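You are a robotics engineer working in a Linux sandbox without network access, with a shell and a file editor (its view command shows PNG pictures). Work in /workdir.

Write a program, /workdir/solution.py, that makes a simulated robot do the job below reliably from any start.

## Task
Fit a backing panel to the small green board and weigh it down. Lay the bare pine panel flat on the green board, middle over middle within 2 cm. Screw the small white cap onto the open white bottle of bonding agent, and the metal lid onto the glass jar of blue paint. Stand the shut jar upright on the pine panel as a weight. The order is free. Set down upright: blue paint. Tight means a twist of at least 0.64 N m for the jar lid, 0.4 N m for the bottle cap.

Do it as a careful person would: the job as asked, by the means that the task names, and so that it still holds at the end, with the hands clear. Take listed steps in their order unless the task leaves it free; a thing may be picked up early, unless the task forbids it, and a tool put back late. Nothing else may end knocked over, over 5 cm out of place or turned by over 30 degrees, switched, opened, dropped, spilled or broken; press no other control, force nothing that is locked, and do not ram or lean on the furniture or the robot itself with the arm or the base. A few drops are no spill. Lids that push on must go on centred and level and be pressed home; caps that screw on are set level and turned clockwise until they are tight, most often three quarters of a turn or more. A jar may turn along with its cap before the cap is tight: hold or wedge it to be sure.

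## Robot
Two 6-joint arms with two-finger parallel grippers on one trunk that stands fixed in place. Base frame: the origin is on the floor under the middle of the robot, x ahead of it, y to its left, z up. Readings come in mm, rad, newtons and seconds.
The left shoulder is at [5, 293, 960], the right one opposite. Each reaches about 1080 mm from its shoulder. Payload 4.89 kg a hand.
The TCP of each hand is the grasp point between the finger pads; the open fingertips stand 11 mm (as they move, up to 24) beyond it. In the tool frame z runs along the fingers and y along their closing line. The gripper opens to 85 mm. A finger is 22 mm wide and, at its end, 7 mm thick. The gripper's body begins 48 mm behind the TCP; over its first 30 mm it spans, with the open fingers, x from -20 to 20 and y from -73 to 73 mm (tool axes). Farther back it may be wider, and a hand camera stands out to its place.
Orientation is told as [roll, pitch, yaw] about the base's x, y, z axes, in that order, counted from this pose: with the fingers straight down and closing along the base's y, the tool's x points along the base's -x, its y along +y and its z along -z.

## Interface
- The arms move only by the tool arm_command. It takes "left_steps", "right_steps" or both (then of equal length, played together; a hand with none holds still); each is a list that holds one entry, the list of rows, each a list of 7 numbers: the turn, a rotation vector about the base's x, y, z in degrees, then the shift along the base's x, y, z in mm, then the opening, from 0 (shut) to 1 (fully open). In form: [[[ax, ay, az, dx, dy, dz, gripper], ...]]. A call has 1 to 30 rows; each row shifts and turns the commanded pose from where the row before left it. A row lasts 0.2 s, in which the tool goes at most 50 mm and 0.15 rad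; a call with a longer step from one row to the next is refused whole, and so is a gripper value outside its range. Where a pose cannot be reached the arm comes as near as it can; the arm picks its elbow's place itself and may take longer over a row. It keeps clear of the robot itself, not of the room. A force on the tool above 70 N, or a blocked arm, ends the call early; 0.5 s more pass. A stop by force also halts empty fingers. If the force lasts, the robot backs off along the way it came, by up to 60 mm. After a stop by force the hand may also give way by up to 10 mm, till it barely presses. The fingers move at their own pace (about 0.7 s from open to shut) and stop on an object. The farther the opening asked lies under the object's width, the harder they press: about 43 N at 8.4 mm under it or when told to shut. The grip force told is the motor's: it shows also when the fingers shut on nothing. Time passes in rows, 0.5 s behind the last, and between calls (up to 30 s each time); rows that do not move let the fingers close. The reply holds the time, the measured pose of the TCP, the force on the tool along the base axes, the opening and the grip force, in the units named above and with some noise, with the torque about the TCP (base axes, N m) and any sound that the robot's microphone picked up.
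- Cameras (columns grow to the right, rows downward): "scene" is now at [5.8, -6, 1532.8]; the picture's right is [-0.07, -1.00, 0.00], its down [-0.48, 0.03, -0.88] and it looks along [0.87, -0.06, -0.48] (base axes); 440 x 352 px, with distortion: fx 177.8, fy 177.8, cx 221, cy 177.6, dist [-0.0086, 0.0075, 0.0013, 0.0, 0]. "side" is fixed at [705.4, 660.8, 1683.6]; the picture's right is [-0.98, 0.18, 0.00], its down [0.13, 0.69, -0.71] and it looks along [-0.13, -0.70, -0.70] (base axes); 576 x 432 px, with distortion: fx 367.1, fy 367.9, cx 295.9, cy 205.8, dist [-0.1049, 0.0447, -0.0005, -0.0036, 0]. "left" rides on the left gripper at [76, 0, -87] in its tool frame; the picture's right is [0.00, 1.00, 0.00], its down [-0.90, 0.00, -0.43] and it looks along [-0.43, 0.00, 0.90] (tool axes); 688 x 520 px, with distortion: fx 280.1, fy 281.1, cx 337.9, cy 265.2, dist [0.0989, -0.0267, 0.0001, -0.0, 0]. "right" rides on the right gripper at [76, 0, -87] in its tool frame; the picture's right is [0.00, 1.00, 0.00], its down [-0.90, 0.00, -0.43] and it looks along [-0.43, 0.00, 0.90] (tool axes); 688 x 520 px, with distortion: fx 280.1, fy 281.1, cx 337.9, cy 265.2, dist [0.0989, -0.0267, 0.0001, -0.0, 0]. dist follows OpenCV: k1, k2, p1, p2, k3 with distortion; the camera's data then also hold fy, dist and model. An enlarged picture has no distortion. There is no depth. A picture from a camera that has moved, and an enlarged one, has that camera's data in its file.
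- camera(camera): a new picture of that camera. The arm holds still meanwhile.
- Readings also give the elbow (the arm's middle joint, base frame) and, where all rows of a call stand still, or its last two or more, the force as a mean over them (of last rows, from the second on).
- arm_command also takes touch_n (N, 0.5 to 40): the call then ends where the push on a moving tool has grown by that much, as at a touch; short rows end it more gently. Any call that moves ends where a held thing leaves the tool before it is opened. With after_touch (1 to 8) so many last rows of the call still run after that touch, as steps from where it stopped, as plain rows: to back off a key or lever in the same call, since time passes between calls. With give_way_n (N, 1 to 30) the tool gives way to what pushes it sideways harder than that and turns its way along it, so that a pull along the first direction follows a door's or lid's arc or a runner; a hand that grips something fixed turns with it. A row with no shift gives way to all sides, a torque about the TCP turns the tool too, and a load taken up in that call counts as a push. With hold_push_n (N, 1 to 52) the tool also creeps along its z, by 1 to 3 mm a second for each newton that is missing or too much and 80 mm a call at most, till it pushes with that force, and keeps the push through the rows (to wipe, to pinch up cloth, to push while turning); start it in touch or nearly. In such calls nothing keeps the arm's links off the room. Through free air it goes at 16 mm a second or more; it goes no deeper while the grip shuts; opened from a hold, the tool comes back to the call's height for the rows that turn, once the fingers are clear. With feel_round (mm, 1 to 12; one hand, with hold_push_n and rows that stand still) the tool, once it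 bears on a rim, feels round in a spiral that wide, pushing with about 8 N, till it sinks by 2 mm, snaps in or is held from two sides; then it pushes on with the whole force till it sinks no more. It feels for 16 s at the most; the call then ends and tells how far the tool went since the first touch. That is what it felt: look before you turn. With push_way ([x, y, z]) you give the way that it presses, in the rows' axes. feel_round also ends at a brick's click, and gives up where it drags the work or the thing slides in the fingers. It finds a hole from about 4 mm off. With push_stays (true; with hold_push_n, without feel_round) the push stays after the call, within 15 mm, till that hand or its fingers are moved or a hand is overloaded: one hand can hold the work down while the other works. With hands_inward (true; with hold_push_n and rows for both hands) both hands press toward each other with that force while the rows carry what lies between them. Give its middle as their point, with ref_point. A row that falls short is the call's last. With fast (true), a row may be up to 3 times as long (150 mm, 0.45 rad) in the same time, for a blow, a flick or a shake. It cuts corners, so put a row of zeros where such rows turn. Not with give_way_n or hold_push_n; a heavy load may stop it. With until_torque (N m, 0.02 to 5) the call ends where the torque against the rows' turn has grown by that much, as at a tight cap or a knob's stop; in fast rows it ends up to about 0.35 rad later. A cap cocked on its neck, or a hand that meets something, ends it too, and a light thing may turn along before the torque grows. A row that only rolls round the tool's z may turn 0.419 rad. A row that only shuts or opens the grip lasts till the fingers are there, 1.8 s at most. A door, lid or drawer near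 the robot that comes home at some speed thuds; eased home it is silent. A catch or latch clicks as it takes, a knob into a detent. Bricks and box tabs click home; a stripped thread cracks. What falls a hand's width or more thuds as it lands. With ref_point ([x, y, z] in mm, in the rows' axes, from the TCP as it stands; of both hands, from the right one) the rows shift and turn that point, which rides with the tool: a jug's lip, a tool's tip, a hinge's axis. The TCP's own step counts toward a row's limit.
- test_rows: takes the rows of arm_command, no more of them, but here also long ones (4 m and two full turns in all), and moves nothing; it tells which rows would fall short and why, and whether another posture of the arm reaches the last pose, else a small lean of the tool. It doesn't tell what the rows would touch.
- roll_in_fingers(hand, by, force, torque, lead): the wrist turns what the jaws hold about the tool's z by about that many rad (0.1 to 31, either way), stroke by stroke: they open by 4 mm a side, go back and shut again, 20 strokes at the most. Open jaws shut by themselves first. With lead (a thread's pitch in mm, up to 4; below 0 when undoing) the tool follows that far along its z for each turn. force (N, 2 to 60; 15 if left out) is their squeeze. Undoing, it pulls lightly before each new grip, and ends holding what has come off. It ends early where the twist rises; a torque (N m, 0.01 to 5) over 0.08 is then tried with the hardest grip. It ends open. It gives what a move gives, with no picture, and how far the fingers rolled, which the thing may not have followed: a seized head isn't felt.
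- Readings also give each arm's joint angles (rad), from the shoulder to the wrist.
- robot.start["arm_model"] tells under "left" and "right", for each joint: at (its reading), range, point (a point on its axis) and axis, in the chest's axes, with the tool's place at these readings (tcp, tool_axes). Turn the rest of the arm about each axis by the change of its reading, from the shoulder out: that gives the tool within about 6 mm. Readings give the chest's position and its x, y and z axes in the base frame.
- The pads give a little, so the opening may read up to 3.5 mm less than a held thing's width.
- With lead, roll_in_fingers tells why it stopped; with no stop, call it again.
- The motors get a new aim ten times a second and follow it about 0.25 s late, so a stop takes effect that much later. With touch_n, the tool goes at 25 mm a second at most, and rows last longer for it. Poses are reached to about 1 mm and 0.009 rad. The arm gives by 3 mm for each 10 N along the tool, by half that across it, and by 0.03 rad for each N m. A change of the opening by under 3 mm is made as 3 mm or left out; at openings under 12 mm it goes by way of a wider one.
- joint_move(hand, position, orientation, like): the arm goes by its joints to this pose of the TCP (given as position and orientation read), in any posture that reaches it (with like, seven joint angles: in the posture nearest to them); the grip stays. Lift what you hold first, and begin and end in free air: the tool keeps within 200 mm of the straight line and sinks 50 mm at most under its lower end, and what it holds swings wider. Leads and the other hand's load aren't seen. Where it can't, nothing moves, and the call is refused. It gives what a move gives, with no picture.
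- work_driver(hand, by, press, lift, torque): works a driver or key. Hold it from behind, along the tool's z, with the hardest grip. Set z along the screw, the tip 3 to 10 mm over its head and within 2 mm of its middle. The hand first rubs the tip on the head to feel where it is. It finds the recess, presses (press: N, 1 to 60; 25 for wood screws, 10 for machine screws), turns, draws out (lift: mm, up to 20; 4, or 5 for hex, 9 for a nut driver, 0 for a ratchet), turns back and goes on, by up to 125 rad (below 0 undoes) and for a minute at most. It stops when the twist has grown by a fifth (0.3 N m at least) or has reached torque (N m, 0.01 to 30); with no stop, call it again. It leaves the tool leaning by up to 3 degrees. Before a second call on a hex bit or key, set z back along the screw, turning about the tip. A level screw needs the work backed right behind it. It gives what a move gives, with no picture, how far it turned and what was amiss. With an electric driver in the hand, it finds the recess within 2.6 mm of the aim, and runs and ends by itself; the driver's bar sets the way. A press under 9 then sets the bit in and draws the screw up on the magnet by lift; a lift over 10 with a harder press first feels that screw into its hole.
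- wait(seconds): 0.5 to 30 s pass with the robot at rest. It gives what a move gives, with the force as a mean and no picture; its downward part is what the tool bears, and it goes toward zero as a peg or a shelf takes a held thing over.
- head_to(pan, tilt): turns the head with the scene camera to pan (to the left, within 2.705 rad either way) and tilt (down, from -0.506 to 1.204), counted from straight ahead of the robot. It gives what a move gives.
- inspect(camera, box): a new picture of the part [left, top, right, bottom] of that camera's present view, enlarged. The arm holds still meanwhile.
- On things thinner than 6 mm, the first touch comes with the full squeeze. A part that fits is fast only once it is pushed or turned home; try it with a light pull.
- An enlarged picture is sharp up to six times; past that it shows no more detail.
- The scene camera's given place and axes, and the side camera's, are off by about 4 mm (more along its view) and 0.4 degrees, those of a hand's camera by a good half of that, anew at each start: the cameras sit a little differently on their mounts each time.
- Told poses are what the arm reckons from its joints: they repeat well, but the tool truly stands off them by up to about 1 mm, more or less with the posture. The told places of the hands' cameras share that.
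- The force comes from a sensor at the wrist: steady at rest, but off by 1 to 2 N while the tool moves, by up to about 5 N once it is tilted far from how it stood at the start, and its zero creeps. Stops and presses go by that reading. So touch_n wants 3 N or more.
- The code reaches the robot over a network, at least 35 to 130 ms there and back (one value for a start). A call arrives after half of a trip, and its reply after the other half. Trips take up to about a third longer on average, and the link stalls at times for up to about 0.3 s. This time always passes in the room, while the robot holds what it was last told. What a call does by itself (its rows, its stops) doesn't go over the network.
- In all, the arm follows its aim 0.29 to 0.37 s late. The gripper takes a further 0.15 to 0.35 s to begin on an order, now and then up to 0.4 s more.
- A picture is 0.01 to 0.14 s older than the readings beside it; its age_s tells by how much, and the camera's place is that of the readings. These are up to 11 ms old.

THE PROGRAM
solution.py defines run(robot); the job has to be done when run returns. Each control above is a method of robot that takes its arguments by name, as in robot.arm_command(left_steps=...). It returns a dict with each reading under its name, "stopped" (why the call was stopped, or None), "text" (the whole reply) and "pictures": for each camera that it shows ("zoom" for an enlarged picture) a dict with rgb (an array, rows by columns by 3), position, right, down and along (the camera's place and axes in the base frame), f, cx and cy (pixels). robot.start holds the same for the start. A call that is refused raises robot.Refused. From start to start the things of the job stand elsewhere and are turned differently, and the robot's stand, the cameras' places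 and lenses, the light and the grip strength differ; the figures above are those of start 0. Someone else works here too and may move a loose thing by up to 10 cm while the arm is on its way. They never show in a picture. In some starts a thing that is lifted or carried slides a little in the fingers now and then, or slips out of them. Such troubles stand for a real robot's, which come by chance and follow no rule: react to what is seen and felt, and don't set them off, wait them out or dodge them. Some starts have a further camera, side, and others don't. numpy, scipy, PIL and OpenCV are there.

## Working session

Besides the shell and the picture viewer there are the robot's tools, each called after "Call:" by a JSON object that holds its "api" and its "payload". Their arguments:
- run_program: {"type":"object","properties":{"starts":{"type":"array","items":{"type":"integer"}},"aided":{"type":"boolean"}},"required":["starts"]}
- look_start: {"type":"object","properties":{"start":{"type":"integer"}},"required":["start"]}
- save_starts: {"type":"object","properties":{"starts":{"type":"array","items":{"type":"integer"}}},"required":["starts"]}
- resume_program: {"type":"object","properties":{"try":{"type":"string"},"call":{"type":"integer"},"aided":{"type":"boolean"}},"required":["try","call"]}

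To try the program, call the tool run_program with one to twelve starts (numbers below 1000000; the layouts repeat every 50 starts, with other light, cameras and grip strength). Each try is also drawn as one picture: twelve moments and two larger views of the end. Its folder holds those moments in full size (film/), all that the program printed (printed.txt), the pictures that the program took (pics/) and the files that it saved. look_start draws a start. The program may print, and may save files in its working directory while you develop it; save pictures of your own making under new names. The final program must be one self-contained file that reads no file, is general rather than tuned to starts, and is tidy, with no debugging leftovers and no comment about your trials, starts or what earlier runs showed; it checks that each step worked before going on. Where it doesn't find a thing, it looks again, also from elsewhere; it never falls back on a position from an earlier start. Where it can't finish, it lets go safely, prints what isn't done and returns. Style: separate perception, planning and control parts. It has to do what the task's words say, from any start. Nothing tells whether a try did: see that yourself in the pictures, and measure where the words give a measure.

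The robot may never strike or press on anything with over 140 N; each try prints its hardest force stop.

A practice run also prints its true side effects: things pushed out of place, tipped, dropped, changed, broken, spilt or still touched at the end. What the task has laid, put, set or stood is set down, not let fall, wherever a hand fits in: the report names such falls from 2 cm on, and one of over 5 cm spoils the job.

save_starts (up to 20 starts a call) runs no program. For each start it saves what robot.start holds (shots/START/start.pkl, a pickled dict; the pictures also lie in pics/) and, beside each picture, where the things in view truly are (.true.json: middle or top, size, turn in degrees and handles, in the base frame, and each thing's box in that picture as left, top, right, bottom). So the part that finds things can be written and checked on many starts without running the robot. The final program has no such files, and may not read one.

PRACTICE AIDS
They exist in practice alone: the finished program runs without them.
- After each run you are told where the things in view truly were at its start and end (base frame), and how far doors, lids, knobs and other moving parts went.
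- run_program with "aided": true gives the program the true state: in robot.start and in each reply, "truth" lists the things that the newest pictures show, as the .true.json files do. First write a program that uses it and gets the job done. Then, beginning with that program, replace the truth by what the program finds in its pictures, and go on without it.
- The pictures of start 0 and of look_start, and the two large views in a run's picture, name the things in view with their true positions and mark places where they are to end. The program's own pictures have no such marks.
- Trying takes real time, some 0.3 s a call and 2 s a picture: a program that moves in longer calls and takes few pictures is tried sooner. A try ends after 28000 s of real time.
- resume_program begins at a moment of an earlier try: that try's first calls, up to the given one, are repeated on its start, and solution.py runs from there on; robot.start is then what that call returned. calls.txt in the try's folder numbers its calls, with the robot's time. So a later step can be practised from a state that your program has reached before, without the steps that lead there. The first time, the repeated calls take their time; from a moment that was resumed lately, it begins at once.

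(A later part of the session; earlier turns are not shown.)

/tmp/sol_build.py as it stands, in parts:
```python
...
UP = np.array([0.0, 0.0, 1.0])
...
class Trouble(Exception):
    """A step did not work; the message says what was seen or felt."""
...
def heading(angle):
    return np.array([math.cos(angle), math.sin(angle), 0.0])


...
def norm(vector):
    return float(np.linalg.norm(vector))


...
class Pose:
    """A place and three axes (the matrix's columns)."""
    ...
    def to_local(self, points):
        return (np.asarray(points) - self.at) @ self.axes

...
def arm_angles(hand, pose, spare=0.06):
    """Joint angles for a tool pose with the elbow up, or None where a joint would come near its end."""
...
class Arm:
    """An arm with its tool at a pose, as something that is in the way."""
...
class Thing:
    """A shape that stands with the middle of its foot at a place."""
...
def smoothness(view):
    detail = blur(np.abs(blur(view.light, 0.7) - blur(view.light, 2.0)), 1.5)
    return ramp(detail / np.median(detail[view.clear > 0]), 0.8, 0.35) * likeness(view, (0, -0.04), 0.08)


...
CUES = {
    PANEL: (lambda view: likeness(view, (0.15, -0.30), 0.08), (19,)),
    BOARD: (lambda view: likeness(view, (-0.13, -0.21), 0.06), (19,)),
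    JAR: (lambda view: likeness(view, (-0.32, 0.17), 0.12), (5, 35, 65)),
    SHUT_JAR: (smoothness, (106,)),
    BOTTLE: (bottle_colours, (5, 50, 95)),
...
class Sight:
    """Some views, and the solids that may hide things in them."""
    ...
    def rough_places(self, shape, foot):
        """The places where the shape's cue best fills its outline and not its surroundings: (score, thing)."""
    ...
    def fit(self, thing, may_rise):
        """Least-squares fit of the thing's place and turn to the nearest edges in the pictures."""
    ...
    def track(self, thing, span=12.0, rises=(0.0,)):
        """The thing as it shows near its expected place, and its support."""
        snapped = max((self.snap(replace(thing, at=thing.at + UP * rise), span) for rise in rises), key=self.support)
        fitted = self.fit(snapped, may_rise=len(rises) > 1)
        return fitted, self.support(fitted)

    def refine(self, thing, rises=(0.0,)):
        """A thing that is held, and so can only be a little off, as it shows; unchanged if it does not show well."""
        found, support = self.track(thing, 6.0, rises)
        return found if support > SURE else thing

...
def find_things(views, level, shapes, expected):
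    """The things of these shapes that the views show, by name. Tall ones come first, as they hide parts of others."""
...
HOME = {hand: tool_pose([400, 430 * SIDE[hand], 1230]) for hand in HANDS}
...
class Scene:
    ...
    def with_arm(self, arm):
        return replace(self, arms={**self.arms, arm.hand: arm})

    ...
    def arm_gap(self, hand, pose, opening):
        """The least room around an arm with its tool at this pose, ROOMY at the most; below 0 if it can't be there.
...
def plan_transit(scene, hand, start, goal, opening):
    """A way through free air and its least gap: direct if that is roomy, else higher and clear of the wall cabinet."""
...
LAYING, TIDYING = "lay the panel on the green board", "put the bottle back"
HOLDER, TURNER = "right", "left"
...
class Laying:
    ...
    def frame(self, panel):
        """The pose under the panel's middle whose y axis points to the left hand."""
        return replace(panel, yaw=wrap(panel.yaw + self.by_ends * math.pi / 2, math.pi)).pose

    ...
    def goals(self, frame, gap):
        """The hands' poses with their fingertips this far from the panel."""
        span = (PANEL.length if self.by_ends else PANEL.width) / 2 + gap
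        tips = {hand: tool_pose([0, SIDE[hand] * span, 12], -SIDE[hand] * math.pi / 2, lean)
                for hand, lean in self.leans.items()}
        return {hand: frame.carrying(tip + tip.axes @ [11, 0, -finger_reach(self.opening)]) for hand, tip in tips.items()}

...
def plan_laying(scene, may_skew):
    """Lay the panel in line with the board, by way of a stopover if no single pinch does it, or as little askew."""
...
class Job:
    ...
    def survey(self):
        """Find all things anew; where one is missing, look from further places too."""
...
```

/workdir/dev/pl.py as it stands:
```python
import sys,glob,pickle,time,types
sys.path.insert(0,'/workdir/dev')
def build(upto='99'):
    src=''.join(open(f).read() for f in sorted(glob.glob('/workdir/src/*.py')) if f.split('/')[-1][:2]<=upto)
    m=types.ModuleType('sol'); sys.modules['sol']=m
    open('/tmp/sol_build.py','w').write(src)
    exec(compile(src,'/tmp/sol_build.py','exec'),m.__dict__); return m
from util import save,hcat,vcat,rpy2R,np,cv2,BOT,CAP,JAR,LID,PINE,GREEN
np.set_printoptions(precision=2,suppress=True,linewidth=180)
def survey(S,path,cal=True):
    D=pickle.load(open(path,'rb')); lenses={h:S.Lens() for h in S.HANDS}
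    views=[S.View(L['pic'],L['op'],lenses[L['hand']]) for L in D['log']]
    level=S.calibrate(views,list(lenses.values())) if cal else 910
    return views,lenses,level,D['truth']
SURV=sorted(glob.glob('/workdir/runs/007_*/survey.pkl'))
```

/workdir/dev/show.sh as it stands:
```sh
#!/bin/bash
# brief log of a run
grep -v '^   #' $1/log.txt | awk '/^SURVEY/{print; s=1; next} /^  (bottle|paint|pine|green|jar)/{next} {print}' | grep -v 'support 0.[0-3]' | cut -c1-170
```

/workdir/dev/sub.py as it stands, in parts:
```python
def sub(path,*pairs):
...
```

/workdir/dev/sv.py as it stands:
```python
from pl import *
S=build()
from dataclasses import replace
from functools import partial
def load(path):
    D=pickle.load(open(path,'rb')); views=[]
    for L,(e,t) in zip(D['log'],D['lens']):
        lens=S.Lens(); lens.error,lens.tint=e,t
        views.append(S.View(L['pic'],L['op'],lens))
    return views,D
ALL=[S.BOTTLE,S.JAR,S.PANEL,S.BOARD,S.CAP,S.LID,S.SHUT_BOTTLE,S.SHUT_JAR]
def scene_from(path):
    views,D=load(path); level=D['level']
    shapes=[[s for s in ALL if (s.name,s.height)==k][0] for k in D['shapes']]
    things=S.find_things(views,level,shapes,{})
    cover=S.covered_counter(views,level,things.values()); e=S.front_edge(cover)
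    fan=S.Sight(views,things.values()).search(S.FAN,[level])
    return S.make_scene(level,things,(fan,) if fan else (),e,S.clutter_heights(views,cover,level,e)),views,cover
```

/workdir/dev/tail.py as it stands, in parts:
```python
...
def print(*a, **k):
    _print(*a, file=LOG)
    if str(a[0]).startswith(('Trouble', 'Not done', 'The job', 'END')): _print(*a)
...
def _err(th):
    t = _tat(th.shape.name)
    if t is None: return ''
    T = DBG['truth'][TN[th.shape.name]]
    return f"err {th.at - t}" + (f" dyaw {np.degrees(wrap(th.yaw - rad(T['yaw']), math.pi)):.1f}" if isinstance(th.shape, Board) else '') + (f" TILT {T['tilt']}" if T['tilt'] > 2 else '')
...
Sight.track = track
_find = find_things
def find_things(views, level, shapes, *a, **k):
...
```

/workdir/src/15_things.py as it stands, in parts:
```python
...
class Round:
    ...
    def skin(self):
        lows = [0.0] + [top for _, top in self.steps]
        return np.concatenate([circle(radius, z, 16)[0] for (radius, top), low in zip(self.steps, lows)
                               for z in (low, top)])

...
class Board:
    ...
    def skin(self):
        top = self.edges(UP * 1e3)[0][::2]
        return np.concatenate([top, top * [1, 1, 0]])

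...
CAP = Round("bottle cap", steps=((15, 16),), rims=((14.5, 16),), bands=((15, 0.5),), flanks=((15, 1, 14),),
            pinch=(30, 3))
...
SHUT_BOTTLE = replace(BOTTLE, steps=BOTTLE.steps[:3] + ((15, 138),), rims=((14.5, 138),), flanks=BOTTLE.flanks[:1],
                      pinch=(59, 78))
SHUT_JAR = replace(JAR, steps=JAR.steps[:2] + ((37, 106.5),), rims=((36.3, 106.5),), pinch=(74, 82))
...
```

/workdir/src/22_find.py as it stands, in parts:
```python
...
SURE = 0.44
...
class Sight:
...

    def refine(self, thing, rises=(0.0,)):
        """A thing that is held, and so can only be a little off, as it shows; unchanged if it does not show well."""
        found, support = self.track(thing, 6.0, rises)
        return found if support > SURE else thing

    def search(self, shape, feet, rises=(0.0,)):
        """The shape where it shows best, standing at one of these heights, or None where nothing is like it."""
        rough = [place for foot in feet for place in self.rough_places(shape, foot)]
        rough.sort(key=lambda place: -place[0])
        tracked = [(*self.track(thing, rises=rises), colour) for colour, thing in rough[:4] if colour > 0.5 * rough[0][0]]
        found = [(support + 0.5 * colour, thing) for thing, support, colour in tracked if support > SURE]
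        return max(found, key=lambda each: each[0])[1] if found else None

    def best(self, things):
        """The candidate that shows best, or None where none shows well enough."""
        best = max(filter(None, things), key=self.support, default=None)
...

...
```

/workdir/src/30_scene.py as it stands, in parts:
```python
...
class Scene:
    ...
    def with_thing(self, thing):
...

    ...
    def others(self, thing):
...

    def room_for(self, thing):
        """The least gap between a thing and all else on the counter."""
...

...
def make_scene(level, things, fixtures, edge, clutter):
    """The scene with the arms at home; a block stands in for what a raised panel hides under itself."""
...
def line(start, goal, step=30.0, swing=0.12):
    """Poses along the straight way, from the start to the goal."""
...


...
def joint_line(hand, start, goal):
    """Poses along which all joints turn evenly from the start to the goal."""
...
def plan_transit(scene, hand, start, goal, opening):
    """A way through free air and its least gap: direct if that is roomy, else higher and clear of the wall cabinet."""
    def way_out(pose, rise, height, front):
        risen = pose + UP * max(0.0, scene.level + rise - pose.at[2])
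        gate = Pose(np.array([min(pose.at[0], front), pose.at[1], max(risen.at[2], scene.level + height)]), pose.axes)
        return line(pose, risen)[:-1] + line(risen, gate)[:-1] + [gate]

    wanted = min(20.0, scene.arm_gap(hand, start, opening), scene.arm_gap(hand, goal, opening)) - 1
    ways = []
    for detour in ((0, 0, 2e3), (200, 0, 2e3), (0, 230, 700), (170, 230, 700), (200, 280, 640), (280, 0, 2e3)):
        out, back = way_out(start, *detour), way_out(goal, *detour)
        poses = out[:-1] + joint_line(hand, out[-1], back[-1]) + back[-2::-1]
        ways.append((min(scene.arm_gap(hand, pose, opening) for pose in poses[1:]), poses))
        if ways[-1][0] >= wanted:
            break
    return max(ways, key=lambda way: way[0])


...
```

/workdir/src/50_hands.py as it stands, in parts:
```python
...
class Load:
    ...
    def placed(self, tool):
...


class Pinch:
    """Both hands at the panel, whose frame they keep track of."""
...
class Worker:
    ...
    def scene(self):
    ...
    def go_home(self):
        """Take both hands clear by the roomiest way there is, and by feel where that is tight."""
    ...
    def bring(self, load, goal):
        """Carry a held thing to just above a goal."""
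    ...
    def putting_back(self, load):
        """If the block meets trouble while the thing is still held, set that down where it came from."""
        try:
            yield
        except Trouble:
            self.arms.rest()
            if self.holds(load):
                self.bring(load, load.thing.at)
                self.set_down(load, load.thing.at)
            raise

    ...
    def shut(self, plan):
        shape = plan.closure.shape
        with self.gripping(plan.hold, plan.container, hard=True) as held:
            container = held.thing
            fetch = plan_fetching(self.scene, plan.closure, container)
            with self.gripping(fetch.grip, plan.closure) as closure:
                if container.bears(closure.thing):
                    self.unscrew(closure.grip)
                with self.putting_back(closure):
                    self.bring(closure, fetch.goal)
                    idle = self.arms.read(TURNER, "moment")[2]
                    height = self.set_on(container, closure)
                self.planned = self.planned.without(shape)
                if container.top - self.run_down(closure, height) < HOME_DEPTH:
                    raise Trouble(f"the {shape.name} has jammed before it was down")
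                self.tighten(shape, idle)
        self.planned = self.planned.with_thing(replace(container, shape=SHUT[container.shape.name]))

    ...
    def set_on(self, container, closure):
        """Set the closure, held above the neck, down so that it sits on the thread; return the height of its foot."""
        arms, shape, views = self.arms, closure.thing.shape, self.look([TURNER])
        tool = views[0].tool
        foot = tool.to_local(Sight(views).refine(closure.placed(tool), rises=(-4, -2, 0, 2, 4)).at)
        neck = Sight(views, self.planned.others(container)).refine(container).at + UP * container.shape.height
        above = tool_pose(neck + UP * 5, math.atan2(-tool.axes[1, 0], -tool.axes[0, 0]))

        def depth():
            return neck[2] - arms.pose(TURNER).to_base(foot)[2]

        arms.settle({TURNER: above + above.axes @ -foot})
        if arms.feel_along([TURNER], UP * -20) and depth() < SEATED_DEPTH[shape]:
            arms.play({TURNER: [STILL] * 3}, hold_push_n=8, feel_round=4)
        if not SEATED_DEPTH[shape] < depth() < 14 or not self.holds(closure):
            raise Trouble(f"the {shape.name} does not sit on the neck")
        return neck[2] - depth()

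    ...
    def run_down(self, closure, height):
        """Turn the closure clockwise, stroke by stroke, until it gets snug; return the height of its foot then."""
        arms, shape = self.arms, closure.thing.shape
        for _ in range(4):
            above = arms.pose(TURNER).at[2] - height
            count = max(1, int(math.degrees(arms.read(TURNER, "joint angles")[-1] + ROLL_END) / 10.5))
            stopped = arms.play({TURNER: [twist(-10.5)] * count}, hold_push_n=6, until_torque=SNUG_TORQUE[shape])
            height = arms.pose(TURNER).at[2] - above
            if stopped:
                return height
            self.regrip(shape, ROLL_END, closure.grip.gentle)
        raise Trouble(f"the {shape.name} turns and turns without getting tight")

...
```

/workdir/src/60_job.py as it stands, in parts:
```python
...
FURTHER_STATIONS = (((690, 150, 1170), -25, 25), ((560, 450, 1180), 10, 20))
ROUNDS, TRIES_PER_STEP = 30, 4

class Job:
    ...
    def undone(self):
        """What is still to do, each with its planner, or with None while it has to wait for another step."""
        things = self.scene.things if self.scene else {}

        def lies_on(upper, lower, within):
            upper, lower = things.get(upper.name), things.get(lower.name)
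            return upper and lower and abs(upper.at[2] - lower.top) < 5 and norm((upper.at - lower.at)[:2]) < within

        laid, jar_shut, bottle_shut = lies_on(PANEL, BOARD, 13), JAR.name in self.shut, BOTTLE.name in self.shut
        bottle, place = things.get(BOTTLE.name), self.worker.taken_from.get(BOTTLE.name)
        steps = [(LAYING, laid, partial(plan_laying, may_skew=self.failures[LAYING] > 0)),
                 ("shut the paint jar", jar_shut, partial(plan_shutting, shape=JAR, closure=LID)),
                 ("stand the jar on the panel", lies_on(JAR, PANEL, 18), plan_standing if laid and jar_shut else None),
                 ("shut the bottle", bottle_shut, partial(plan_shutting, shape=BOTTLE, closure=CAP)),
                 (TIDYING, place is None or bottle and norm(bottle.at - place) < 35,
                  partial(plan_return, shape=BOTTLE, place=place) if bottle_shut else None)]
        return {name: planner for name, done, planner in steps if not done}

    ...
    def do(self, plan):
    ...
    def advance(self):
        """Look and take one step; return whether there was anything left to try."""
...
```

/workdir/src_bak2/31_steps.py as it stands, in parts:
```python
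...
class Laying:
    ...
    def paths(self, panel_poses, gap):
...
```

```bash
cd /workdir/dev; cat > q4.py <<'EOF'
from sv import *
import re
cases=[]
for d in sorted(glob.glob('/workdir/runs/01[78]_*')+glob.glob('/workdir/runs/028_*')):
    looks=sorted(glob.glob(d+'/*_look.pkl')); Ds=[load(p) for p in looks]
    for i,(views,D) in enumerate(Ds):
        v=views[0]
        if len(views)>1 or D['log'][0]['hand']!='left' or i<2: continue
        for C,K,tc,tk in ((S.JAR,S.LID,'blue paint jar','jar lid'),(S.BOTTLE,S.CAP,'spare bonding agent bottle','bottle cap')):
            if K.name not in D['things'] or D['things'][K.name][0][2]<1000 or tk not in D['truth']: continue
            lvl=D['level']; true=np.array([*D['truth'][tc]['centre'][:2],lvl]); truek=np.array([*D['truth'][tk]['centre'][:2],D['truth'][tk]['foot_top_z'][0]])
            prior=S.Thing(C,D['things'][C.name][0]); pk=S.Thing(K,D['things'][K.name][0])
            cases.append((looks[i],views,prior,pk,true,truek,D['truth'][tk]['tilt']))
if __name__=='__main__':
  for p,views,prior,pk,true,truek,tilt in cases:
    if pk.shape is not S.LID: continue
    T=views[0].tool.axes
    fk=S.Sight(views).refine(pk,rises=(-4,-2,0,2,4)); f2=S.Sight(views).fit(pk,False); fj=S.Sight(views,[pk]).fit(prior,False)
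    r=lambda a:np.round(a@T,1)
    print(p[14:39],'lid prior',r(pk.at-truek),'refine',r(fk.at-truek),'fit',r(f2.at-truek)[:2],'| jar',r(prior.at-true)[:2],r(fj.at-true)[:2],tilt)
EOF
python q4.py
```

```text
017_start102/080_look.pkl lid prior [-0.3  0.1  1.4] refine [-0.6  1.1  1.2] fit [-0.7  1.1] | jar [0.8 0.6] [0.1 0.1] 0
017_start105/109_look.pkl lid prior [ 0.9  0.2 -1.4] refine [-0.3  0.2  0.3] fit [ 0.5 -0. ] | jar [0.4 0.6] [-0.3  0.5] 0
017_start109/083_look.pkl lid prior [-0.1  0.5  0.2] refine [-0.7  0.1  1.2] fit [-0.1  0.5] | jar [-0.9 -0.8] [-0.4 -0.8] 0
017_start114/085_look.pkl lid prior [ 1.  -0.  -0.5] refine [0.3 0.5 0.5] fit [0.8 0.2] | jar [0.9 1.2] [0.1 1.3] 0
018_start115/081_look.pkl lid prior [-0.4 -0.2 -0.5] refine [-1.5 -0.2  0.7] fit [-0.7 -0.7] | jar [0.5 1. ] [1.3 1.2] 0
018_start116/086_look.pkl lid prior [ 0.8 -0.5 -0.4] refine [-0.1 -0.8  1.2] fit [ 0.6 -1.1] | jar [ 0.4 -0.5] [-0.7 -0.2] 0
018_start117/050_look.pkl lid prior [-0.   0.1  0.8] refine [-0.5 -0.6  1.6] fit [ 0.  -0.8] | jar [1.1 0.7] [0.5 0.2] 0
018_start118/081_look.pkl lid prior [0.5 0.  0.1] refine [-0.2 -0.3  0.6] fit [ 0.  -0.3] | jar [0.7 1. ] [0.5 1.3] 0
018_start119/084_look.pkl lid prior [-0.3 -0.7 -1.5] refine [-1.2  0.1 -0.4] fit [-0.7  0.5] | jar [ 0.1 -2.1] [-0.3 -1.7] 0
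018_start150/086_look.pkl lid prior [ 1.   0.2 -1.9] refine [-0.6 -0.7  0.3] fit [1.3 0.4] | jar [-0.3  0.5] [-1.   0.1] 0
018_start151/120_look.pkl lid prior [ 0.3 -0.3 -1.1] refine [-0.8  0.2  0.2] fit [ 0.1 -0.6] | jar [ 0.  -0.9] [ 1. -1.] 0
018_start152/082_look.pkl lid prior [-0.1  0.3  0. ] refine [-0.9  0.2  1.5] fit [ 0.2 -0.4] | jar [ 0.3 -0.5] [-0.6 -0.3] 0
018_start153/109_look.pkl lid prior [ 0.1  0.  -0.3] refine [-0.7  0.3  0.9] fit [-0.   0.4] | jar [0.3 0.5] [-0.7  0.5] 0
018_start154/081_look.pkl lid prior [-0.4 -0.4 -0.9] refine [-1.3 -0.7  0.6] fit [-0.4 -0.7] | jar [0.8 0.3] [0.2 0.3] 0
018_start155/083_look.pkl lid prior [ 1.  -0.  -0.9] refine [ 0.5 -0.1  0.7] fit [1.1 0.4] | jar [0.8 0.2] [ 1.1 -0.3] 0
018_start156/081_look.pkl lid prior [ 0.1 -0.  -1.6] refine [-1.1  0.2  0.6] fit [-0.  -0.4] | jar [ 0.7 -0.7] [-0.9 -0.4] 0
028_start101/121_look.pkl lid prior [ 0.8 -0.9  0.4] refine [ 0.1 -0.5  0.6] fit [ 0.2 -0.4] | jar [ 1.3 -1.3] [ 2.  -0.8] 0
028_start124/086_look.pkl lid prior [ 0.1  1.  -0. ] refine [-0.6  1.8  0.9] fit [0.1 1.7] | jar [-0.5 -0.6] [-0.8  0.6] 0
028_start126/082_look.pkl lid prior [-1.4 -0.1  0.8] refine [-2.2  0.2  0.5] fit [-2.1 -0.3] | jar [-1.1 -1.2] [ 0.6 -1.5] 0
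028_start128/049_look.pkl lid prior [ 1.3 -0.5 -0.2] refine [ 0.5 -0.5  1.7] fit [ 0.9 -0.1] | jar [-0.2 -1.3] [ 0.5 -1.1] 0
028_start159/085_look.pkl lid prior [-0.1  0.4 -0.8] refine [-0.9  0.8  1.7] fit [0.2 1.3] | jar [-0.5 -0.2] [-0.8 -0. ] 0
028_start174/085_look.pkl lid prior [-0.4 -0.5 -0.2] refine [-1.  -0.3  0.8] fit [-0.5 -0.3] | jar [ 0.7 -1.5] [ 1.  -1.2] 0
028_start176/085_look.pkl lid prior [-0.4  0.  -0.4] refine [-2.2 -0.1  0.9] fit [-0.8  0.4] | jar [ 0.2 -0.9] [ 0.3 -0.4] 0
028_start201/084_look.pkl lid prior [ 0.9  0.2 -0. ] refine [0.1 0.3 0.6] fit [0.5 0.4] | jar [-0.2 -0.4] [ 0.4 -0.9] 0
028_start201/126_look.pkl lid prior [ 0.3 -0.3 -0.4] refine [-0.2  0.3  0.8] fit [0.2 0.7] | jar [-0.5 -0.8] [-0.  -0.6] 0
028_start201/177_look.pkl lid prior [-1.1  0.6 -4.2] refine [ 1.8  5.7 -8.4] fit [-0.8  1.4] | jar [-0.3 -1. ] [ 0.8 -0.4] 15
028_start201/183_look.pkl lid prior [ 0.1 -1.2 -4.2] refine [-1.9 -2.3 -3.1] fit [-0.1 -1. ] | jar [1.  0.3] [0.8 0.5] 15
028_start201/188_look.pkl lid prior [ 0.1 -1.2 -4.2] refine [ 0.1 -1.2 -4.2] fit [ 0.1 -1.2] | jar [1.  0.3] [1.  0.3] 15
028_start201/224_look.pkl lid prior [-0.7 -0.  -4.2] refine [-3.  -1.7 -1.7] fit [-0.1 -0.4] | jar [-0.8 -0.9] [-0.2 -1.4] 15
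028_start201/232_look.pkl lid prior [-0.4  1.6 -4.2] refine [ 1.7  0.  -8.4] fit [ 1.  -0.2] | jar [0.9 0.3] [0.3 0.2] 15
028_start201/238_look.pkl lid prior [ 1.  -0.8 -3.9] refine [-2.9 -1.5 -9. ] fit [ 1.3 -1.5] | jar [0.9 0.3] [ 1.4 -0.5] 14
028_start209/085_look.pkl lid prior [ 1.   0.5 -0.9] refine [-0.6  0.4  1.4] fit [0.6 1.2] | jar [-0.4  0.2] [-0.2  0.3] 0
028_start226/085_look.pkl lid prior [ 1.4 -0.3  0.7] refine [0.6 0.6 1.6] fit [0.9 0.8] | jar [0.  0.3] [ 0.5 -0. ] 1
028_start276/094_look.pkl lid prior [-0.6 -0.   0.1] refine [-1.1  0.4  0. ] fit [-1.2  0.3] | jar [-0.1 -0.8] [ 0.9 -1.2] 0
028_start75/105_look.pkl lid prior [-0.5  1.4  0.1] refine [-0.7  1.   0.8] fit [-0.2  1.2] | jar [ 0.  -0.7] [ 0.2 -0.6] 0
```

```bash
cd /workdir/dev; cat > q5.py <<'EOF'
from q4 import *
R={'jar lid':[], 'bottle cap':[]}
for p,views,prior,pk,true,truek,tilt in cases:
    if tilt>3: continue
    T=views[0].tool.axes; s=S.Sight(views)
    fk=s.refine(pk,rises=(-4,-2,0,2,4)); fr=s.fit(pk,True); f2=s.fit(pk,False); fj=S.Sight(views,[pk]).fit(prior,False)
    R[pk.shape.name].append([(a@T)[:2] for a in (prior.at-true,fj.at-true,pk.at-truek,fk.at-truek,fr.at-truek,f2.at-truek)])
for k,r in R.items():
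    r=np.array(r); print(k,len(r))
    for nn,n in (('look',r[:,0]),('fit',r[:,1]),('mean',r[:,:2].mean(1))):
        for cn,c in (('prior',r[:,2]),('refine',r[:,3]),('fit+rise',r[:,4]),('fit',r[:,5]),('mean(prior,refine)',r[:,2:4].mean(1))):
            d=n-c; e=np.linalg.norm(d,axis=1); print(f'  {nn:5s} {cn:20s} rms {np.sqrt((e**2).mean()):.2f} max {e.max():.2f} bias {d.mean(0)} std {d.std(0)}')
EOF
python q5.py
```

```text
jar lid 29
  look  prior                rms 1.21 max 2.23 bias [-0.03 -0.3 ] std [0.82 0.85]
  look  refine               rms 1.58 max 2.58 bias [ 0.81 -0.42] std [0.8  1.01]
  look  fit+rise             rms 1.52 max 2.61 bias [ 0.79 -0.42] std [0.7  1.01]
  look  fit                  rms 1.47 max 2.69 bias [ 0.16 -0.47] std [0.86 1.08]
  look  mean(prior,refine)   rms 1.31 max 2.03 bias [ 0.39 -0.36] std [0.78 0.9 ]
  fit   prior                rms 1.32 max 2.44 bias [-0.07 -0.24] std [1.02 0.8 ]
  fit   refine               rms 1.59 max 3.25 bias [ 0.77 -0.36] std [0.96 0.94]
  fit   fit+rise             rms 1.53 max 3.11 bias [ 0.75 -0.36] std [0.89 0.93]
  fit   fit                  rms 1.60 max 2.96 bias [ 0.12 -0.42] std [1.13 1.04]
  fit   mean(prior,refine)   rms 1.36 max 2.85 bias [ 0.35 -0.3 ] std [0.97 0.84]
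  mean  prior                rms 1.19 max 2.16 bias [-0.05 -0.27] std [0.84 0.8 ]
  mean  refine               rms 1.53 max 2.76 bias [ 0.79 -0.39] std [0.8  0.96]
  mean  fit+rise             rms 1.47 max 2.68 bias [ 0.77 -0.39] std [0.7  0.96]
  mean  fit                  rms 1.47 max 2.46 bias [ 0.14 -0.44] std [0.93 1.04]
  mean  mean(prior,refine)   rms 1.27 max 2.28 bias [ 0.37 -0.33] std [0.8  0.85]
bottle cap 28
  look  prior                rms 1.33 max 2.26 bias [0.29 0.61] std [0.89 0.72]
  look  refine               rms 1.40 max 2.16 bias [0.55 0.58] std [0.81 0.82]
  look  fit+rise             rms 1.39 max 2.12 bias [0.5  0.59] std [0.82 0.81]
  look  fit                  rms 1.48 max 2.78 bias [0.24 0.57] std [1.03 0.85]
  look  mean(prior,refine)   rms 1.33 max 2.18 bias [0.42 0.6 ] std [0.83 0.75]
  fit   prior                rms 0.84 max 1.86 bias [-0.18  0.17] std [0.5  0.64]
  fit   refine               rms 0.70 max 1.25 bias [0.08 0.15] std [0.44 0.52]
  fit   fit+rise             rms 0.70 max 1.14 bias [0.03 0.15] std [0.45 0.51]
  fit   fit                  rms 0.89 max 1.63 bias [-0.23  0.13] std [0.64 0.55]
  fit   mean(prior,refine)   rms 0.72 max 1.34 bias [-0.05  0.16] std [0.43 0.55]
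  mean  prior                rms 0.94 max 1.52 bias [0.06 0.39] std [0.64 0.58]
  mean  refine               rms 0.94 max 1.41 bias [0.31 0.36] std [0.56 0.58]
  mean  fit+rise             rms 0.93 max 1.41 bias [0.27 0.37] std [0.57 0.57]
  mean  fit                  rms 1.07 max 1.82 bias [0.   0.35] std [0.79 0.62]
  mean  mean(prior,refine)   rms 0.90 max 1.33 bias [0.19 0.38] std [0.57 0.55]
```

```bash
cd /workdir; dev/show.sh runs/028_start128 | sed -n '/STEP lay/,$p' | grep -v track | cut -c1-150 | head -24; ls runs/028_start128/*survey.pkl | tr '\n' ' '; cd dev; cat > q6.py <<'EOF'
from sv import *
p=sorted(glob.glob('/workdir/runs/028_start128/*survey.pkl'))[7]
sc,views,cover=scene_from(p); print(p,{k:(t.at[:2].round(),round(np.degrees(t.yaw))) for k,t in sc.things.items()})
l=S.plan_laying(sc,False); print(l)
g=l.goals(l.frame(sc[S.PANEL])+S.UP*90,8)
for h in S.HANDS:
    gap,poses=S.plan_transit(sc,h,S.HOME[h],g[h],l.opening); print(h,gap,[round(sc.arm_gap(h,q,l.opening)) for q in poses])
    sc=sc.with_arm(S.Arm(h,g[h],l.opening))
print('mutual',sc.arm_gap('right',g['right'],l.opening),sc.arm_gap('left',g['left'],l.opening))
EOF
python q6.py
```

```text
STEP lay [20. 28.]  0.0 (array([643.5 ,  30.  , 910.26]), -0.7853981633974483) fan [ 859.78 -552.97  910.26]
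      truth: mple board [671.0, -200.0, 995.0] -> [644.0, 31.0, 934.0] tilt 1
SURVEY #204 t434 level 910.3 cpu 4.5  
STEP lay [20. 20.] ends 0.0 None fan [ 859.78 -552.97  910.26]
      truth: mple board [644.0, 32.0, 920.0] -> [741.0, 267.0, 1000.0] tilt 0
      truth: mple board [741.0, 267.0, 1000.0] -> [743.0, 268.0, 948.0] tilt 0
      truth: mple board [743.0, 268.0, 919.0] -> [746.0, 182.0, 919.0] tilt 0
  under [  4. -85. -19.] err [1.   0.   0.26] dyaw 0.0
      truth: mple board [743.0, 268.0, 938.0] -> [645.0, 32.0, 991.0] tilt 1
      truth: mple board [645.0, 32.0, 991.0] -> [644.0, 31.0, 929.0] tilt 1
Trouble: the green board has been moved
SURVEY #245 t517 level 910.3 cpu 4.5  
STEP lay [20. 20.] ends -0.2617993877991494 None fan [ 859.78 -552.97  910.26]
Trouble: no clear way for the right hand
SURVEY #257 t541 level 910.3 cpu 4.5  
STEP lay [20. 20.] ends -0.2617993877991494 None fan [ 859.78 -552.97  910.26]
Trouble: no clear way for the right hand
SURVEY #269 t566 level 910.3 cpu 4.7  
STEP lay [20. 28.] ends -0.2617993877991494 None fan [ 859.78 -552.97  910.26]
Trouble: no clear way for the right hand
SURVEY #281 t590 level 910.3 cpu 4.5  
Trouble: no way to put the bottle back
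SURVEY #291 t606 level 910.3 cpu 4.8  
Trouble: no way to put the bottle back
runs/028_start128/009_survey.pkl runs/028_start128/034_survey.pkl runs/028_start128/080_survey.pkl runs/028_start128/104_survey.pkl runs/028_start128/153_survey.pkl runs/028_start128/176_survey.pkl runs/028_start128/204_survey.pkl runs/028_start128/245_survey.pkl runs/028_start128/257_survey.pkl runs/028_start128/269_survey.pkl runs/028_start128/281_survey.pkl runs/028_start128/291_survey.pkl runs/028_start128/301_survey.pkl runs/028_start128/311_survey.pkl runs/028_start128/321_survey.pkl /workdir/runs/028_start128/245_survey.pkl {'bottle': (array([609., 239.]), 0), 'pine panel': (array([645.,  29.]), -44), 'green board': (array([745., 180.]), -90)}
Laying(by_ends=True, leans={'left': 0.3490658503988659, 'right': 0.3490658503988659}, skew=0.0, stopover=None)
left 25.0 [25, 25, 25, 25, 25, 25, 25, 25, 25, 25, 25, 25, 25, 25, 25, 25, 25]
right 2.276362547396758 [25, 25, 25, 25, 25, 25, 25, 25, 25, 25, 25, 25, 21, 7, 2, 10, 25, 25, 25]
mutual 25.0 25.0
```

```bash
cd /workdir/dev; grep -A4 'SURVEY #245' ../runs/028_start128/log.txt | cut -c1-120; cat > q7.py <<'EOF'
from sv import *
import collections
TN = {'pine panel': 'pine sample board', 'green board': 'green sample board', 'bottle': 'spare bonding agent bottle','paint jar': 'blue paint jar', 'jar lid': 'jar lid', 'bottle cap': 'bottle cap'}
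from multiprocessing import Pool
def one(p):
    views,D=load(p); level=D['level']; out=[]
    shapes=[[s for s in ALL if (s.name,s.height)==k][0] for k in D['shapes']]
    things=S.find_things(views,level,shapes,{})
    for s in shapes:
        T=D['truth'].get(TN[s.name])
        if T is None: continue
        at=np.array([*T['centre'][:2],T['foot_top_z'][0]]); f=things.get(s.name)
        bad=f is None or np.linalg.norm(f.at-at)>6
        if bad:
            th=S.Thing(s,at,np.radians(T['yaw'])); sg=S.Sight(views,[t for k,t in things.items() if k!=s.name])
            rough=sorted(sg.rough_places(s,at[2]),key=lambda r:-r[0])
            rk=[(i,round(r[0],2)) for i,r in enumerate(rough) if np.linalg.norm(r[1].at-at)<20]
            print(p[14:],s.name,s.height,'true',at,'tilt',T['tilt'],'found',f and f.at,'support %.2f'%sg.track(th)[1],'rank',rk,'top',[round(r[0],2) for r in rough[:4]],flush=True)
        out.append((s.name,s.height,bad))
    return out
if __name__=='__main__':
    ps=sorted(sum([glob.glob(f'/workdir/runs/{g}/*survey.pkl') for g in sys.argv[1:]],[]))
    with Pool(2) as P: res=sum(P.map(one,ps,1),[])
    print(collections.Counter(res))
EOF
OMP_NUM_THREADS=1 timeout 560 python q7.py '028_*'
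```

```text
SURVEY #245 t517 level 910.3 cpu 4.5  
  bottle [608.88 239.09 910.26] 0.81 err [-0.12 -0.91  0.26]
  paint jar [836.06  60.11 910.26] 0.67 err [-0.94 -0.89  0.26]
  pine panel [645.21  29.21 909.45] 0.85 err [ 0.21 -0.79 -0.55] dyaw -0.3
  green board [745.   180.   910.26] 0.69 err [-1.   -2.    0.26] dyaw 0.0
028_start128/176_survey.pkl paint jar 106.5 true [837.  61. 910.] tilt 0 found None support 0.68 rank [(1, np.float64(0.38))] top [np.float64(0.39), np.float64(0.38), np.float64(0.37), np.float64(0.36)]
028_start128/204_survey.pkl paint jar 106.5 true [837.  61. 910.] tilt 0 found None support 0.68 rank [(2, np.float64(0.38))] top [np.float64(0.4), np.float64(0.39), np.float64(0.38), np.float64(0.37)]
028_start128/245_survey.pkl paint jar 106.5 true [837.  61. 910.] tilt 0 found None support 0.67 rank [(2, np.float64(0.37)), (3, np.float64(0.37))] top [np.float64(0.39), np.float64(0.38), np.float64(0.37), np.float64(0.37)]
028_start128/257_survey.pkl paint jar 106.5 true [837.  61. 910.] tilt 0 found None support 0.67 rank [(3, np.float64(0.38))] top [np.float64(0.41), np.float64(0.39), np.float64(0.39), np.float64(0.38)]
028_start128/291_survey.pkl paint jar 106.5 true [837.  61. 910.] tilt 0 found None support 0.68 rank [(2, np.float64(0.39))] top [np.float64(0.45), np.float64(0.4), np.float64(0.39), np.float64(0.36)]
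028_start128/311_survey.pkl paint jar 106.5 true [837.  61. 910.] tilt 0 found None support 0.67 rank [(2, np.float64(0.38))] top [np.float64(0.42), np.float64(0.38), np.float64(0.38), np.float64(0.37)]
Counter({('pine panel', 19.0, np.False_): 112, ('green board', 19.0, np.False_): 112, ('bottle', 133, np.False_): 72, ('bottle cap', 16, np.False_): 72, ('paint jar', 106.5, np.False_): 65, ('paint jar', 103, np.False_): 41, ('jar lid', 15, np.False_): 41, ('bottle', 138, np.False_): 40, ('paint jar', 106.5, True): 6})
```

```bash
cd /workdir/dev; cat > q8.py <<'EOF'
from sv import *
blue=S.CUES[S.JAR][0]
V={'smooth':(S.smoothness,(106,)),'blue':(blue,(5,35,65)),'blue50':(blue,(30,60)),'max':(lambda v:np.maximum(blue(v),S.smoothness(v)),(35,106)),'mix':(lambda v:np.maximum(blue(v),.4*S.smoothness(v)),(20,60,106))}
ps=sorted(glob.glob('/workdir/runs/028_*/*survey.pkl')+glob.glob('/workdir/runs/018_*/*survey.pkl'))
res={k:[] for k in V}
for p in ps[::3]:
    views,D=load(p)
    if ('paint jar',106.5) not in D['shapes']: continue
    T=D['truth']['blue paint jar']; at=np.array([*T['centre'][:2],T['foot_top_z'][0]]); sg=S.Sight(views)
    for k,c in V.items():
        S.CUES[S.SHUT_JAR]=c
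        rough=sorted(sg.rough_places(S.SHUT_JAR,D['level'])+sg.rough_places(S.SHUT_JAR,D['level']+38),key=lambda r:-r[0])
        rk=[i for i,r in enumerate(rough) if np.abs(r[1].at-at).max()<11]
        res[k].append(rk[0] if rk else 99)
for k,r in res.items(): print(k,r)
EOF
OMP_NUM_THREADS=2 timeout 560 python q8.py
```

```text
smooth [2, 2, 0, 0, 0, 0, 0, 0, 0, 0, 0, 0, 3, 0, 0, 0, 0, 0, 0, 0, 0, 0, 0, 0, 0, 1, 0, 0, 0, 4, 2, 3, 0, 0, 0, 0, 0, 0, 0, 0, 0, 0, 1, 0, 0, 3, 0]
blue [0, 6, 4, 4, 1, 1, 4, 2, 2, 5, 0, 5, 1, 3, 3, 3, 2, 2, 2, 1, 6, 4, 5, 4, 4, 1, 2, 2, 0, 0, 0, 0, 0, 2, 2, 3, 8, 7, 5, 2, 1, 2, 0, 4, 4, 0, 5]
blue50 [2, 99, 3, 3, 99, 99, 4, 3, 3, 4, 99, 99, 3, 4, 5, 4, 6, 3, 4, 2, 4, 4, 5, 5, 5, 99, 99, 99, 4, 99, 99, 99, 2, 99, 4, 99, 7, 7, 7, 99, 99, 99, 3, 5, 7, 2, 3]
max [2, 99, 1, 2, 99, 99, 3, 2, 2, 1, 3, 99, 4, 1, 0, 1, 1, 1, 99, 1, 1, 99, 99, 1, 2, 1, 1, 1, 1, 3, 2, 2, 1, 0, 0, 0, 3, 1, 1, 0, 0, 1, 2, 1, 2, 9, 0]
mix [0, 99, 1, 99, 0, 0, 0, 1, 1, 1, 0, 99, 2, 0, 3, 3, 0, 0, 2, 0, 1, 99, 99, 1, 1, 3, 3, 1, 1, 1, 1, 1, 0, 1, 2, 3, 99, 99, 1, 1, 1, 2, 1, 2, 2, 0, 99]
```

```bash
cd /workdir; cat > /tmp/ed4.py <<'EOF'
import sys; sys.path.insert(0,'/workdir/dev')
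from sub import sub
sub('15_things.py',('pinch=(59, 78))','pinch=(57, 78))'))
sub('22_find.py',('rough[:4] if','rough[:7] if'),
 ('''    def refine(self, thing, rises=(0.0,)):
        """A thing that is held, and so can only be a little off, as it shows; unchanged if it does not show well."""
        found, support = self.track(thing, 6.0, rises)
        return found if support > SURE else thing
''','''    def refine(self, thing):
        """A thing that has been gripped where it stood, and so is hardly off, as it shows; unchanged if it shows badly."""
        return self.best([self.fit(thing, may_rise=False)]) or thing

    def slid(self, thing):
        """A carried thing as it shows, if it has clearly slid in the fingers; else unchanged."""
        found, support = self.track(thing, 6.0, rises=(-4, -2, 0, 2, 4))
        return found if support > SURE and norm(found.at - thing.at) > 3 else thing
'''))
sub('30_scene.py',
 ('''    def way_out(pose, rise, height, front):
        risen = pose + UP * max(0.0, scene.level + rise - pose.at[2])
        gate = Pose(np.array([min(pose.at[0], front), pose.at[1], max(risen.at[2], scene.level + height)]), pose.axes)
''','''    def way_out(pose, back, rise, height, front):
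        risen = pose + -back * pose.axes[:, 2]
        risen += UP * max(0.0, scene.level + rise - risen.at[2])
        gate = Pose(np.array([min(risen.at[0], front), risen.at[1], max(risen.at[2], scene.level + height)]), pose.axes)
'''),
 ('''    for detour in ((0, 0, 2e3), (200, 0, 2e3), (0, 230, 700), (170, 230, 700), (200, 280, 640), (280, 0, 2e3)):
        out, back = way_out(start, *detour), way_out(goal, *detour)
        poses = out[:-1] + joint_line(hand, out[-1], back[-1]) + back[-2::-1]
''','''    detours = ((0, 0, 2e3), (200, 0, 2e3), (0, 230, 700), (170, 230, 700), (200, 280, 640), (280, 0, 2e3))
    for back, detour in itertools.product((0, 70), detours):
        out, into = way_out(start, back, *detour), way_out(goal, back, *detour)
        poses = out[:-1] + joint_line(hand, out[-1], into[-1]) + into[-2::-1]
'''))
sub('50_hands.py',
 ('''            container = held.thing
''','''            container = Sight(self.look([TURNER]), self.planned.others(held.thing)).refine(held.thing)
'''),
 ('''        arms, shape, views = self.arms, closure.thing.shape, self.look([TURNER])
        tool = views[0].tool
        foot = tool.to_local(Sight(views).refine(closure.placed(tool), rises=(-4, -2, 0, 2, 4)).at)
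        neck = Sight(views, self.planned.others(container)).refine(container).at + UP * container.shape.height
''','''        arms, shape = self.arms, closure.thing.shape
        arms.set_opening(TURNER, 0)
        views = self.look([TURNER])
        tool = views[0].tool
        foot = tool.to_local(Sight(views).slid(closure.placed(tool)).at)
        if shape is CAP:    # the lid hides too much of the jar for this
            container = Sight(views, self.planned.others(container)).refine(container)
        neck = container.at + UP * container.shape.height
'''),
 ('''        arms, shape = self.arms, closure.thing.shape
        for _ in range(4):''','''        arms, shape = self.arms, closure.thing.shape
        arms.set_opening(TURNER, closure.grip.gentle)
        for _ in range(4):'''),
 ('''            if self.holds(load):
                self.bring(load, load.thing.at)''','''            if self.holds(load):
                self.arms.set_opening(load.grip.hand, load.grip.gentle)
                self.bring(load, load.thing.at)'''),
)
sub('60_job.py',('ROUNDS, TRIES_PER_STEP = 30, 4','ROUNDS, TRIES_PER_STEP = 40, 6'),('self.failures[LAYING] > 0','self.failures[LAYING] > 1'))
sub('/workdir/dev/tail.py',('_find = find_things','''_ref = Sight.refine
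def refine(self, thing):
    r = _ref(self, thing); print(f"  refine {thing.shape.name} moved {r.at - thing.at} {_err(r)}"); return r
Sight.refine = refine
_find = find_things'''))
EOF
python /tmp/ed4.py && dev/build.sh debug
cd dev; cat > dry.py <<'EOF'
"""Kinematic dry run of the whole job on surveyed scenes with things displaced at random."""
from sv import *
import collections, os, math
from multiprocessing import Pool
def scenes():
    if os.path.exists('/tmp/scenes.pkl'): return pickle.load(open('/tmp/scenes.pkl','rb'))
    out={}
    for p in sorted(glob.glob('/workdir/runs/01[78]_*/009_survey.pkl')+glob.glob('/workdir/runs/02[08]_*/009_survey.pkl')+glob.glob('/workdir/runs/03[1-9]_*/009_survey.pkl')):
        k=int(p.split('/')[3].split('start')[1])%50
        if k in out: continue
        sc=scene_from(p)[0]
        out[k]=(sc.level,{n:(t.at,t.yaw) for n,t in sc.things.items() if n!='stand'},sc.fixtures[0].at,sc.edge,sc.clutter)
    pickle.dump(out,open('/tmp/scenes.pkl','wb')); return out
class FakeArms:
    def __init__(s): s.p=dict(S.HOME); s.asked=dict.fromkeys(S.HANDS,85.); s.minlift=[]
    def pose(s,h): return s.p[h]
    def opening(s,h): return s.asked[h]
    def follow(s,paths,**o):
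        for h,poses in paths.items():
            if any(S.arm_angles(h,q,spare=0) is None for q in poses): raise S.Trouble('UNREACHABLE')
            s.p[h]=poses[-1]
        if o.get('touch_n')==10: s.log.append('<TIGHT HOME>')
    def move(s,goals,step=30,**o): s.follow({h:S.line(s.p[h],g) for h,g in goals.items()})
    approach=settle=move
    def feel_along(s,hands,shift):
        for h in hands: s.p[h]=s.p[h]+shift*(1-min(10,S.norm(shift)/2)/S.norm(shift))
        return True
    def rest(s): pass
    def read(s,h,n): return np.zeros(3)
    def set_opening(s,h,o): s.asked[h]=o
    def holds(s,h,w): return True
    def play(s,*a,**k): pass
class W(S.Worker):
    def look(s,h): return []
    def locate(s,v,t): return t
    def set_on(s,c,cl):
        s.arms.move({'left':s.arms.pose('left')+S.UP*-40}); return 0
    def run_down(s,c,h): return 0
    def tighten(s,*a): pass
S.Pinch.press=lambda s:None; S.Pinch.holds=lambda s:True
S.Sight.refine=lambda s,t:t
S.Sight.board_under=lambda s,p,l:S.Thing(S.BOARD,p.at-S.UP*19,s.yaw)
SH={s.name:s for s in ALL[:6]}
def displace(sc,name,rng):
    t=sc.things[name]
    for _ in range(200):
        n=replace(t,at=t.at+rng.uniform(40,100)*S.heading(rng.uniform(0,6.283)))
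        if sc.room_for(n)>15 and n.skin()[:,0].min()>sc.edge+3 and n.at[0]<985: return sc.with_thing(n)
    return sc
def one(a):
    k,seed=a; level,th,fan,edge,cl=SC[k]; rng=np.random.default_rng(seed*100+k); t0=time.time()
    S.VARIETY=np.random.default_rng(seed)
    sc=S.make_scene(level,{n:S.Thing(SH[n],*v) for n,v in th.items()},(S.Thing(S.FAN,fan),),edge,cl)
    log=[]
    if seed:
        name=rng.choice(['green board','green board','bottle','paint jar','jar lid','bottle cap']); sc=displace(sc,name,rng); log.append(f'[{name} {sc.things[name].at[:2].round()}]')
    job=S.Job.__new__(S.Job); job.arms=FakeArms(); job.arms.log=log; job.worker=W(job.arms); job.shut=set(); job.failures=collections.Counter(); job.scene=job.worker.planned=sc
    def survey():
        job.worker.go_home(); job.arms.asked=dict.fromkeys(S.HANDS,85.); job.scene=job.worker.planned; S.Sight.yaw=job.scene[S.BOARD].yaw
    job.survey=survey; do=job.do
    def do2(p):
        log.append(p.thing.shape.name[-3:] if isinstance(p,S.Carry) else 'shut' if isinstance(p,S.Shutting) else 'via' if p.stopover else 'lay%d'%round(np.degrees(p.skew)))
        do(p)
    job.do=do2; S.print=lambda *x:log.append(f'<{x[1]}>')
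    for _ in range(S.ROUNDS):
        if not job.advance(): break
    un=[u for u in job.undone()]
    odd=un or any(x[0]=='<' for x in log) or len(log)>9
    if odd: print(k,seed,' '.join(x for i,x in enumerate(log) if i==0 or x!=log[i-1])[:330],'NOTDONE' if [u for u in un if u!=S.TIDYING] else '',un or '',round(time.time()-t0),flush=True)
    return 'fail' if [u for u in un if u!=S.TIDYING] else 'odd' if odd else 'ok'
SC=scenes()
if __name__=='__main__':
    jobs=[(k,s) for s in range(int(sys.argv[1]),int(sys.argv[2])) for k in SC]
    with Pool(2) as P: print(collections.Counter(P.map(one,jobs,1)))
EOF
rm -f /tmp/scenes.pkl; time OMP_NUM_THREADS=1 timeout 570 python dry.py 0 2
```

```text
1991 solution.py
20 0 lay0 <UNREACHABLE> lay0 <UNREACHABLE> jar shut tle shut lay15 <TIGHT HOME> jar tle   10
9 1 [paint jar [859.  16.]] lay0 jar shut jar tle shut tle <UNREACHABLE> tle   8
28 1 [jar lid [656. 144.]] jar shut tle shut tle via lay0 jar tle   13
Counter({'ok': 45, 'odd': 3})
real	5m16.456s
user	8m43.961s
sys	0m1.122s
```

```bash
cd /workdir/dev; python - <<'EOF'
s=open('dry.py').read()
s=s.replace("class FakeArms:","import inspect\n_ns=dict(S.__dict__); exec(inspect.getsource(S.arm_angles).replace('0.98','0.998').replace('< 0.3','< 0.1'),_ns); TRUE_IK=_ns['arm_angles']\nclass FakeArms:")
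s=s.replace("S.arm_angles(h,q,spare=0) is None","TRUE_IK(h,q,spare=0) is None")
s=s.replace("import inspect\n","import inspect\nS.__file__='/tmp/sol_build.py'\n")
open('dry.py','w').write(s)
EOF
(OMP_NUM_THREADS=1 nohup python dry.py 2 12 > /tmp/dry1.txt 2>&1 &); sleep 20; cat /tmp/dry1.txt
```

```text
2 2 [green board [698. 326.]] jar shut tle shut tle lay0 <TIGHT HOME> jar tle   12
```

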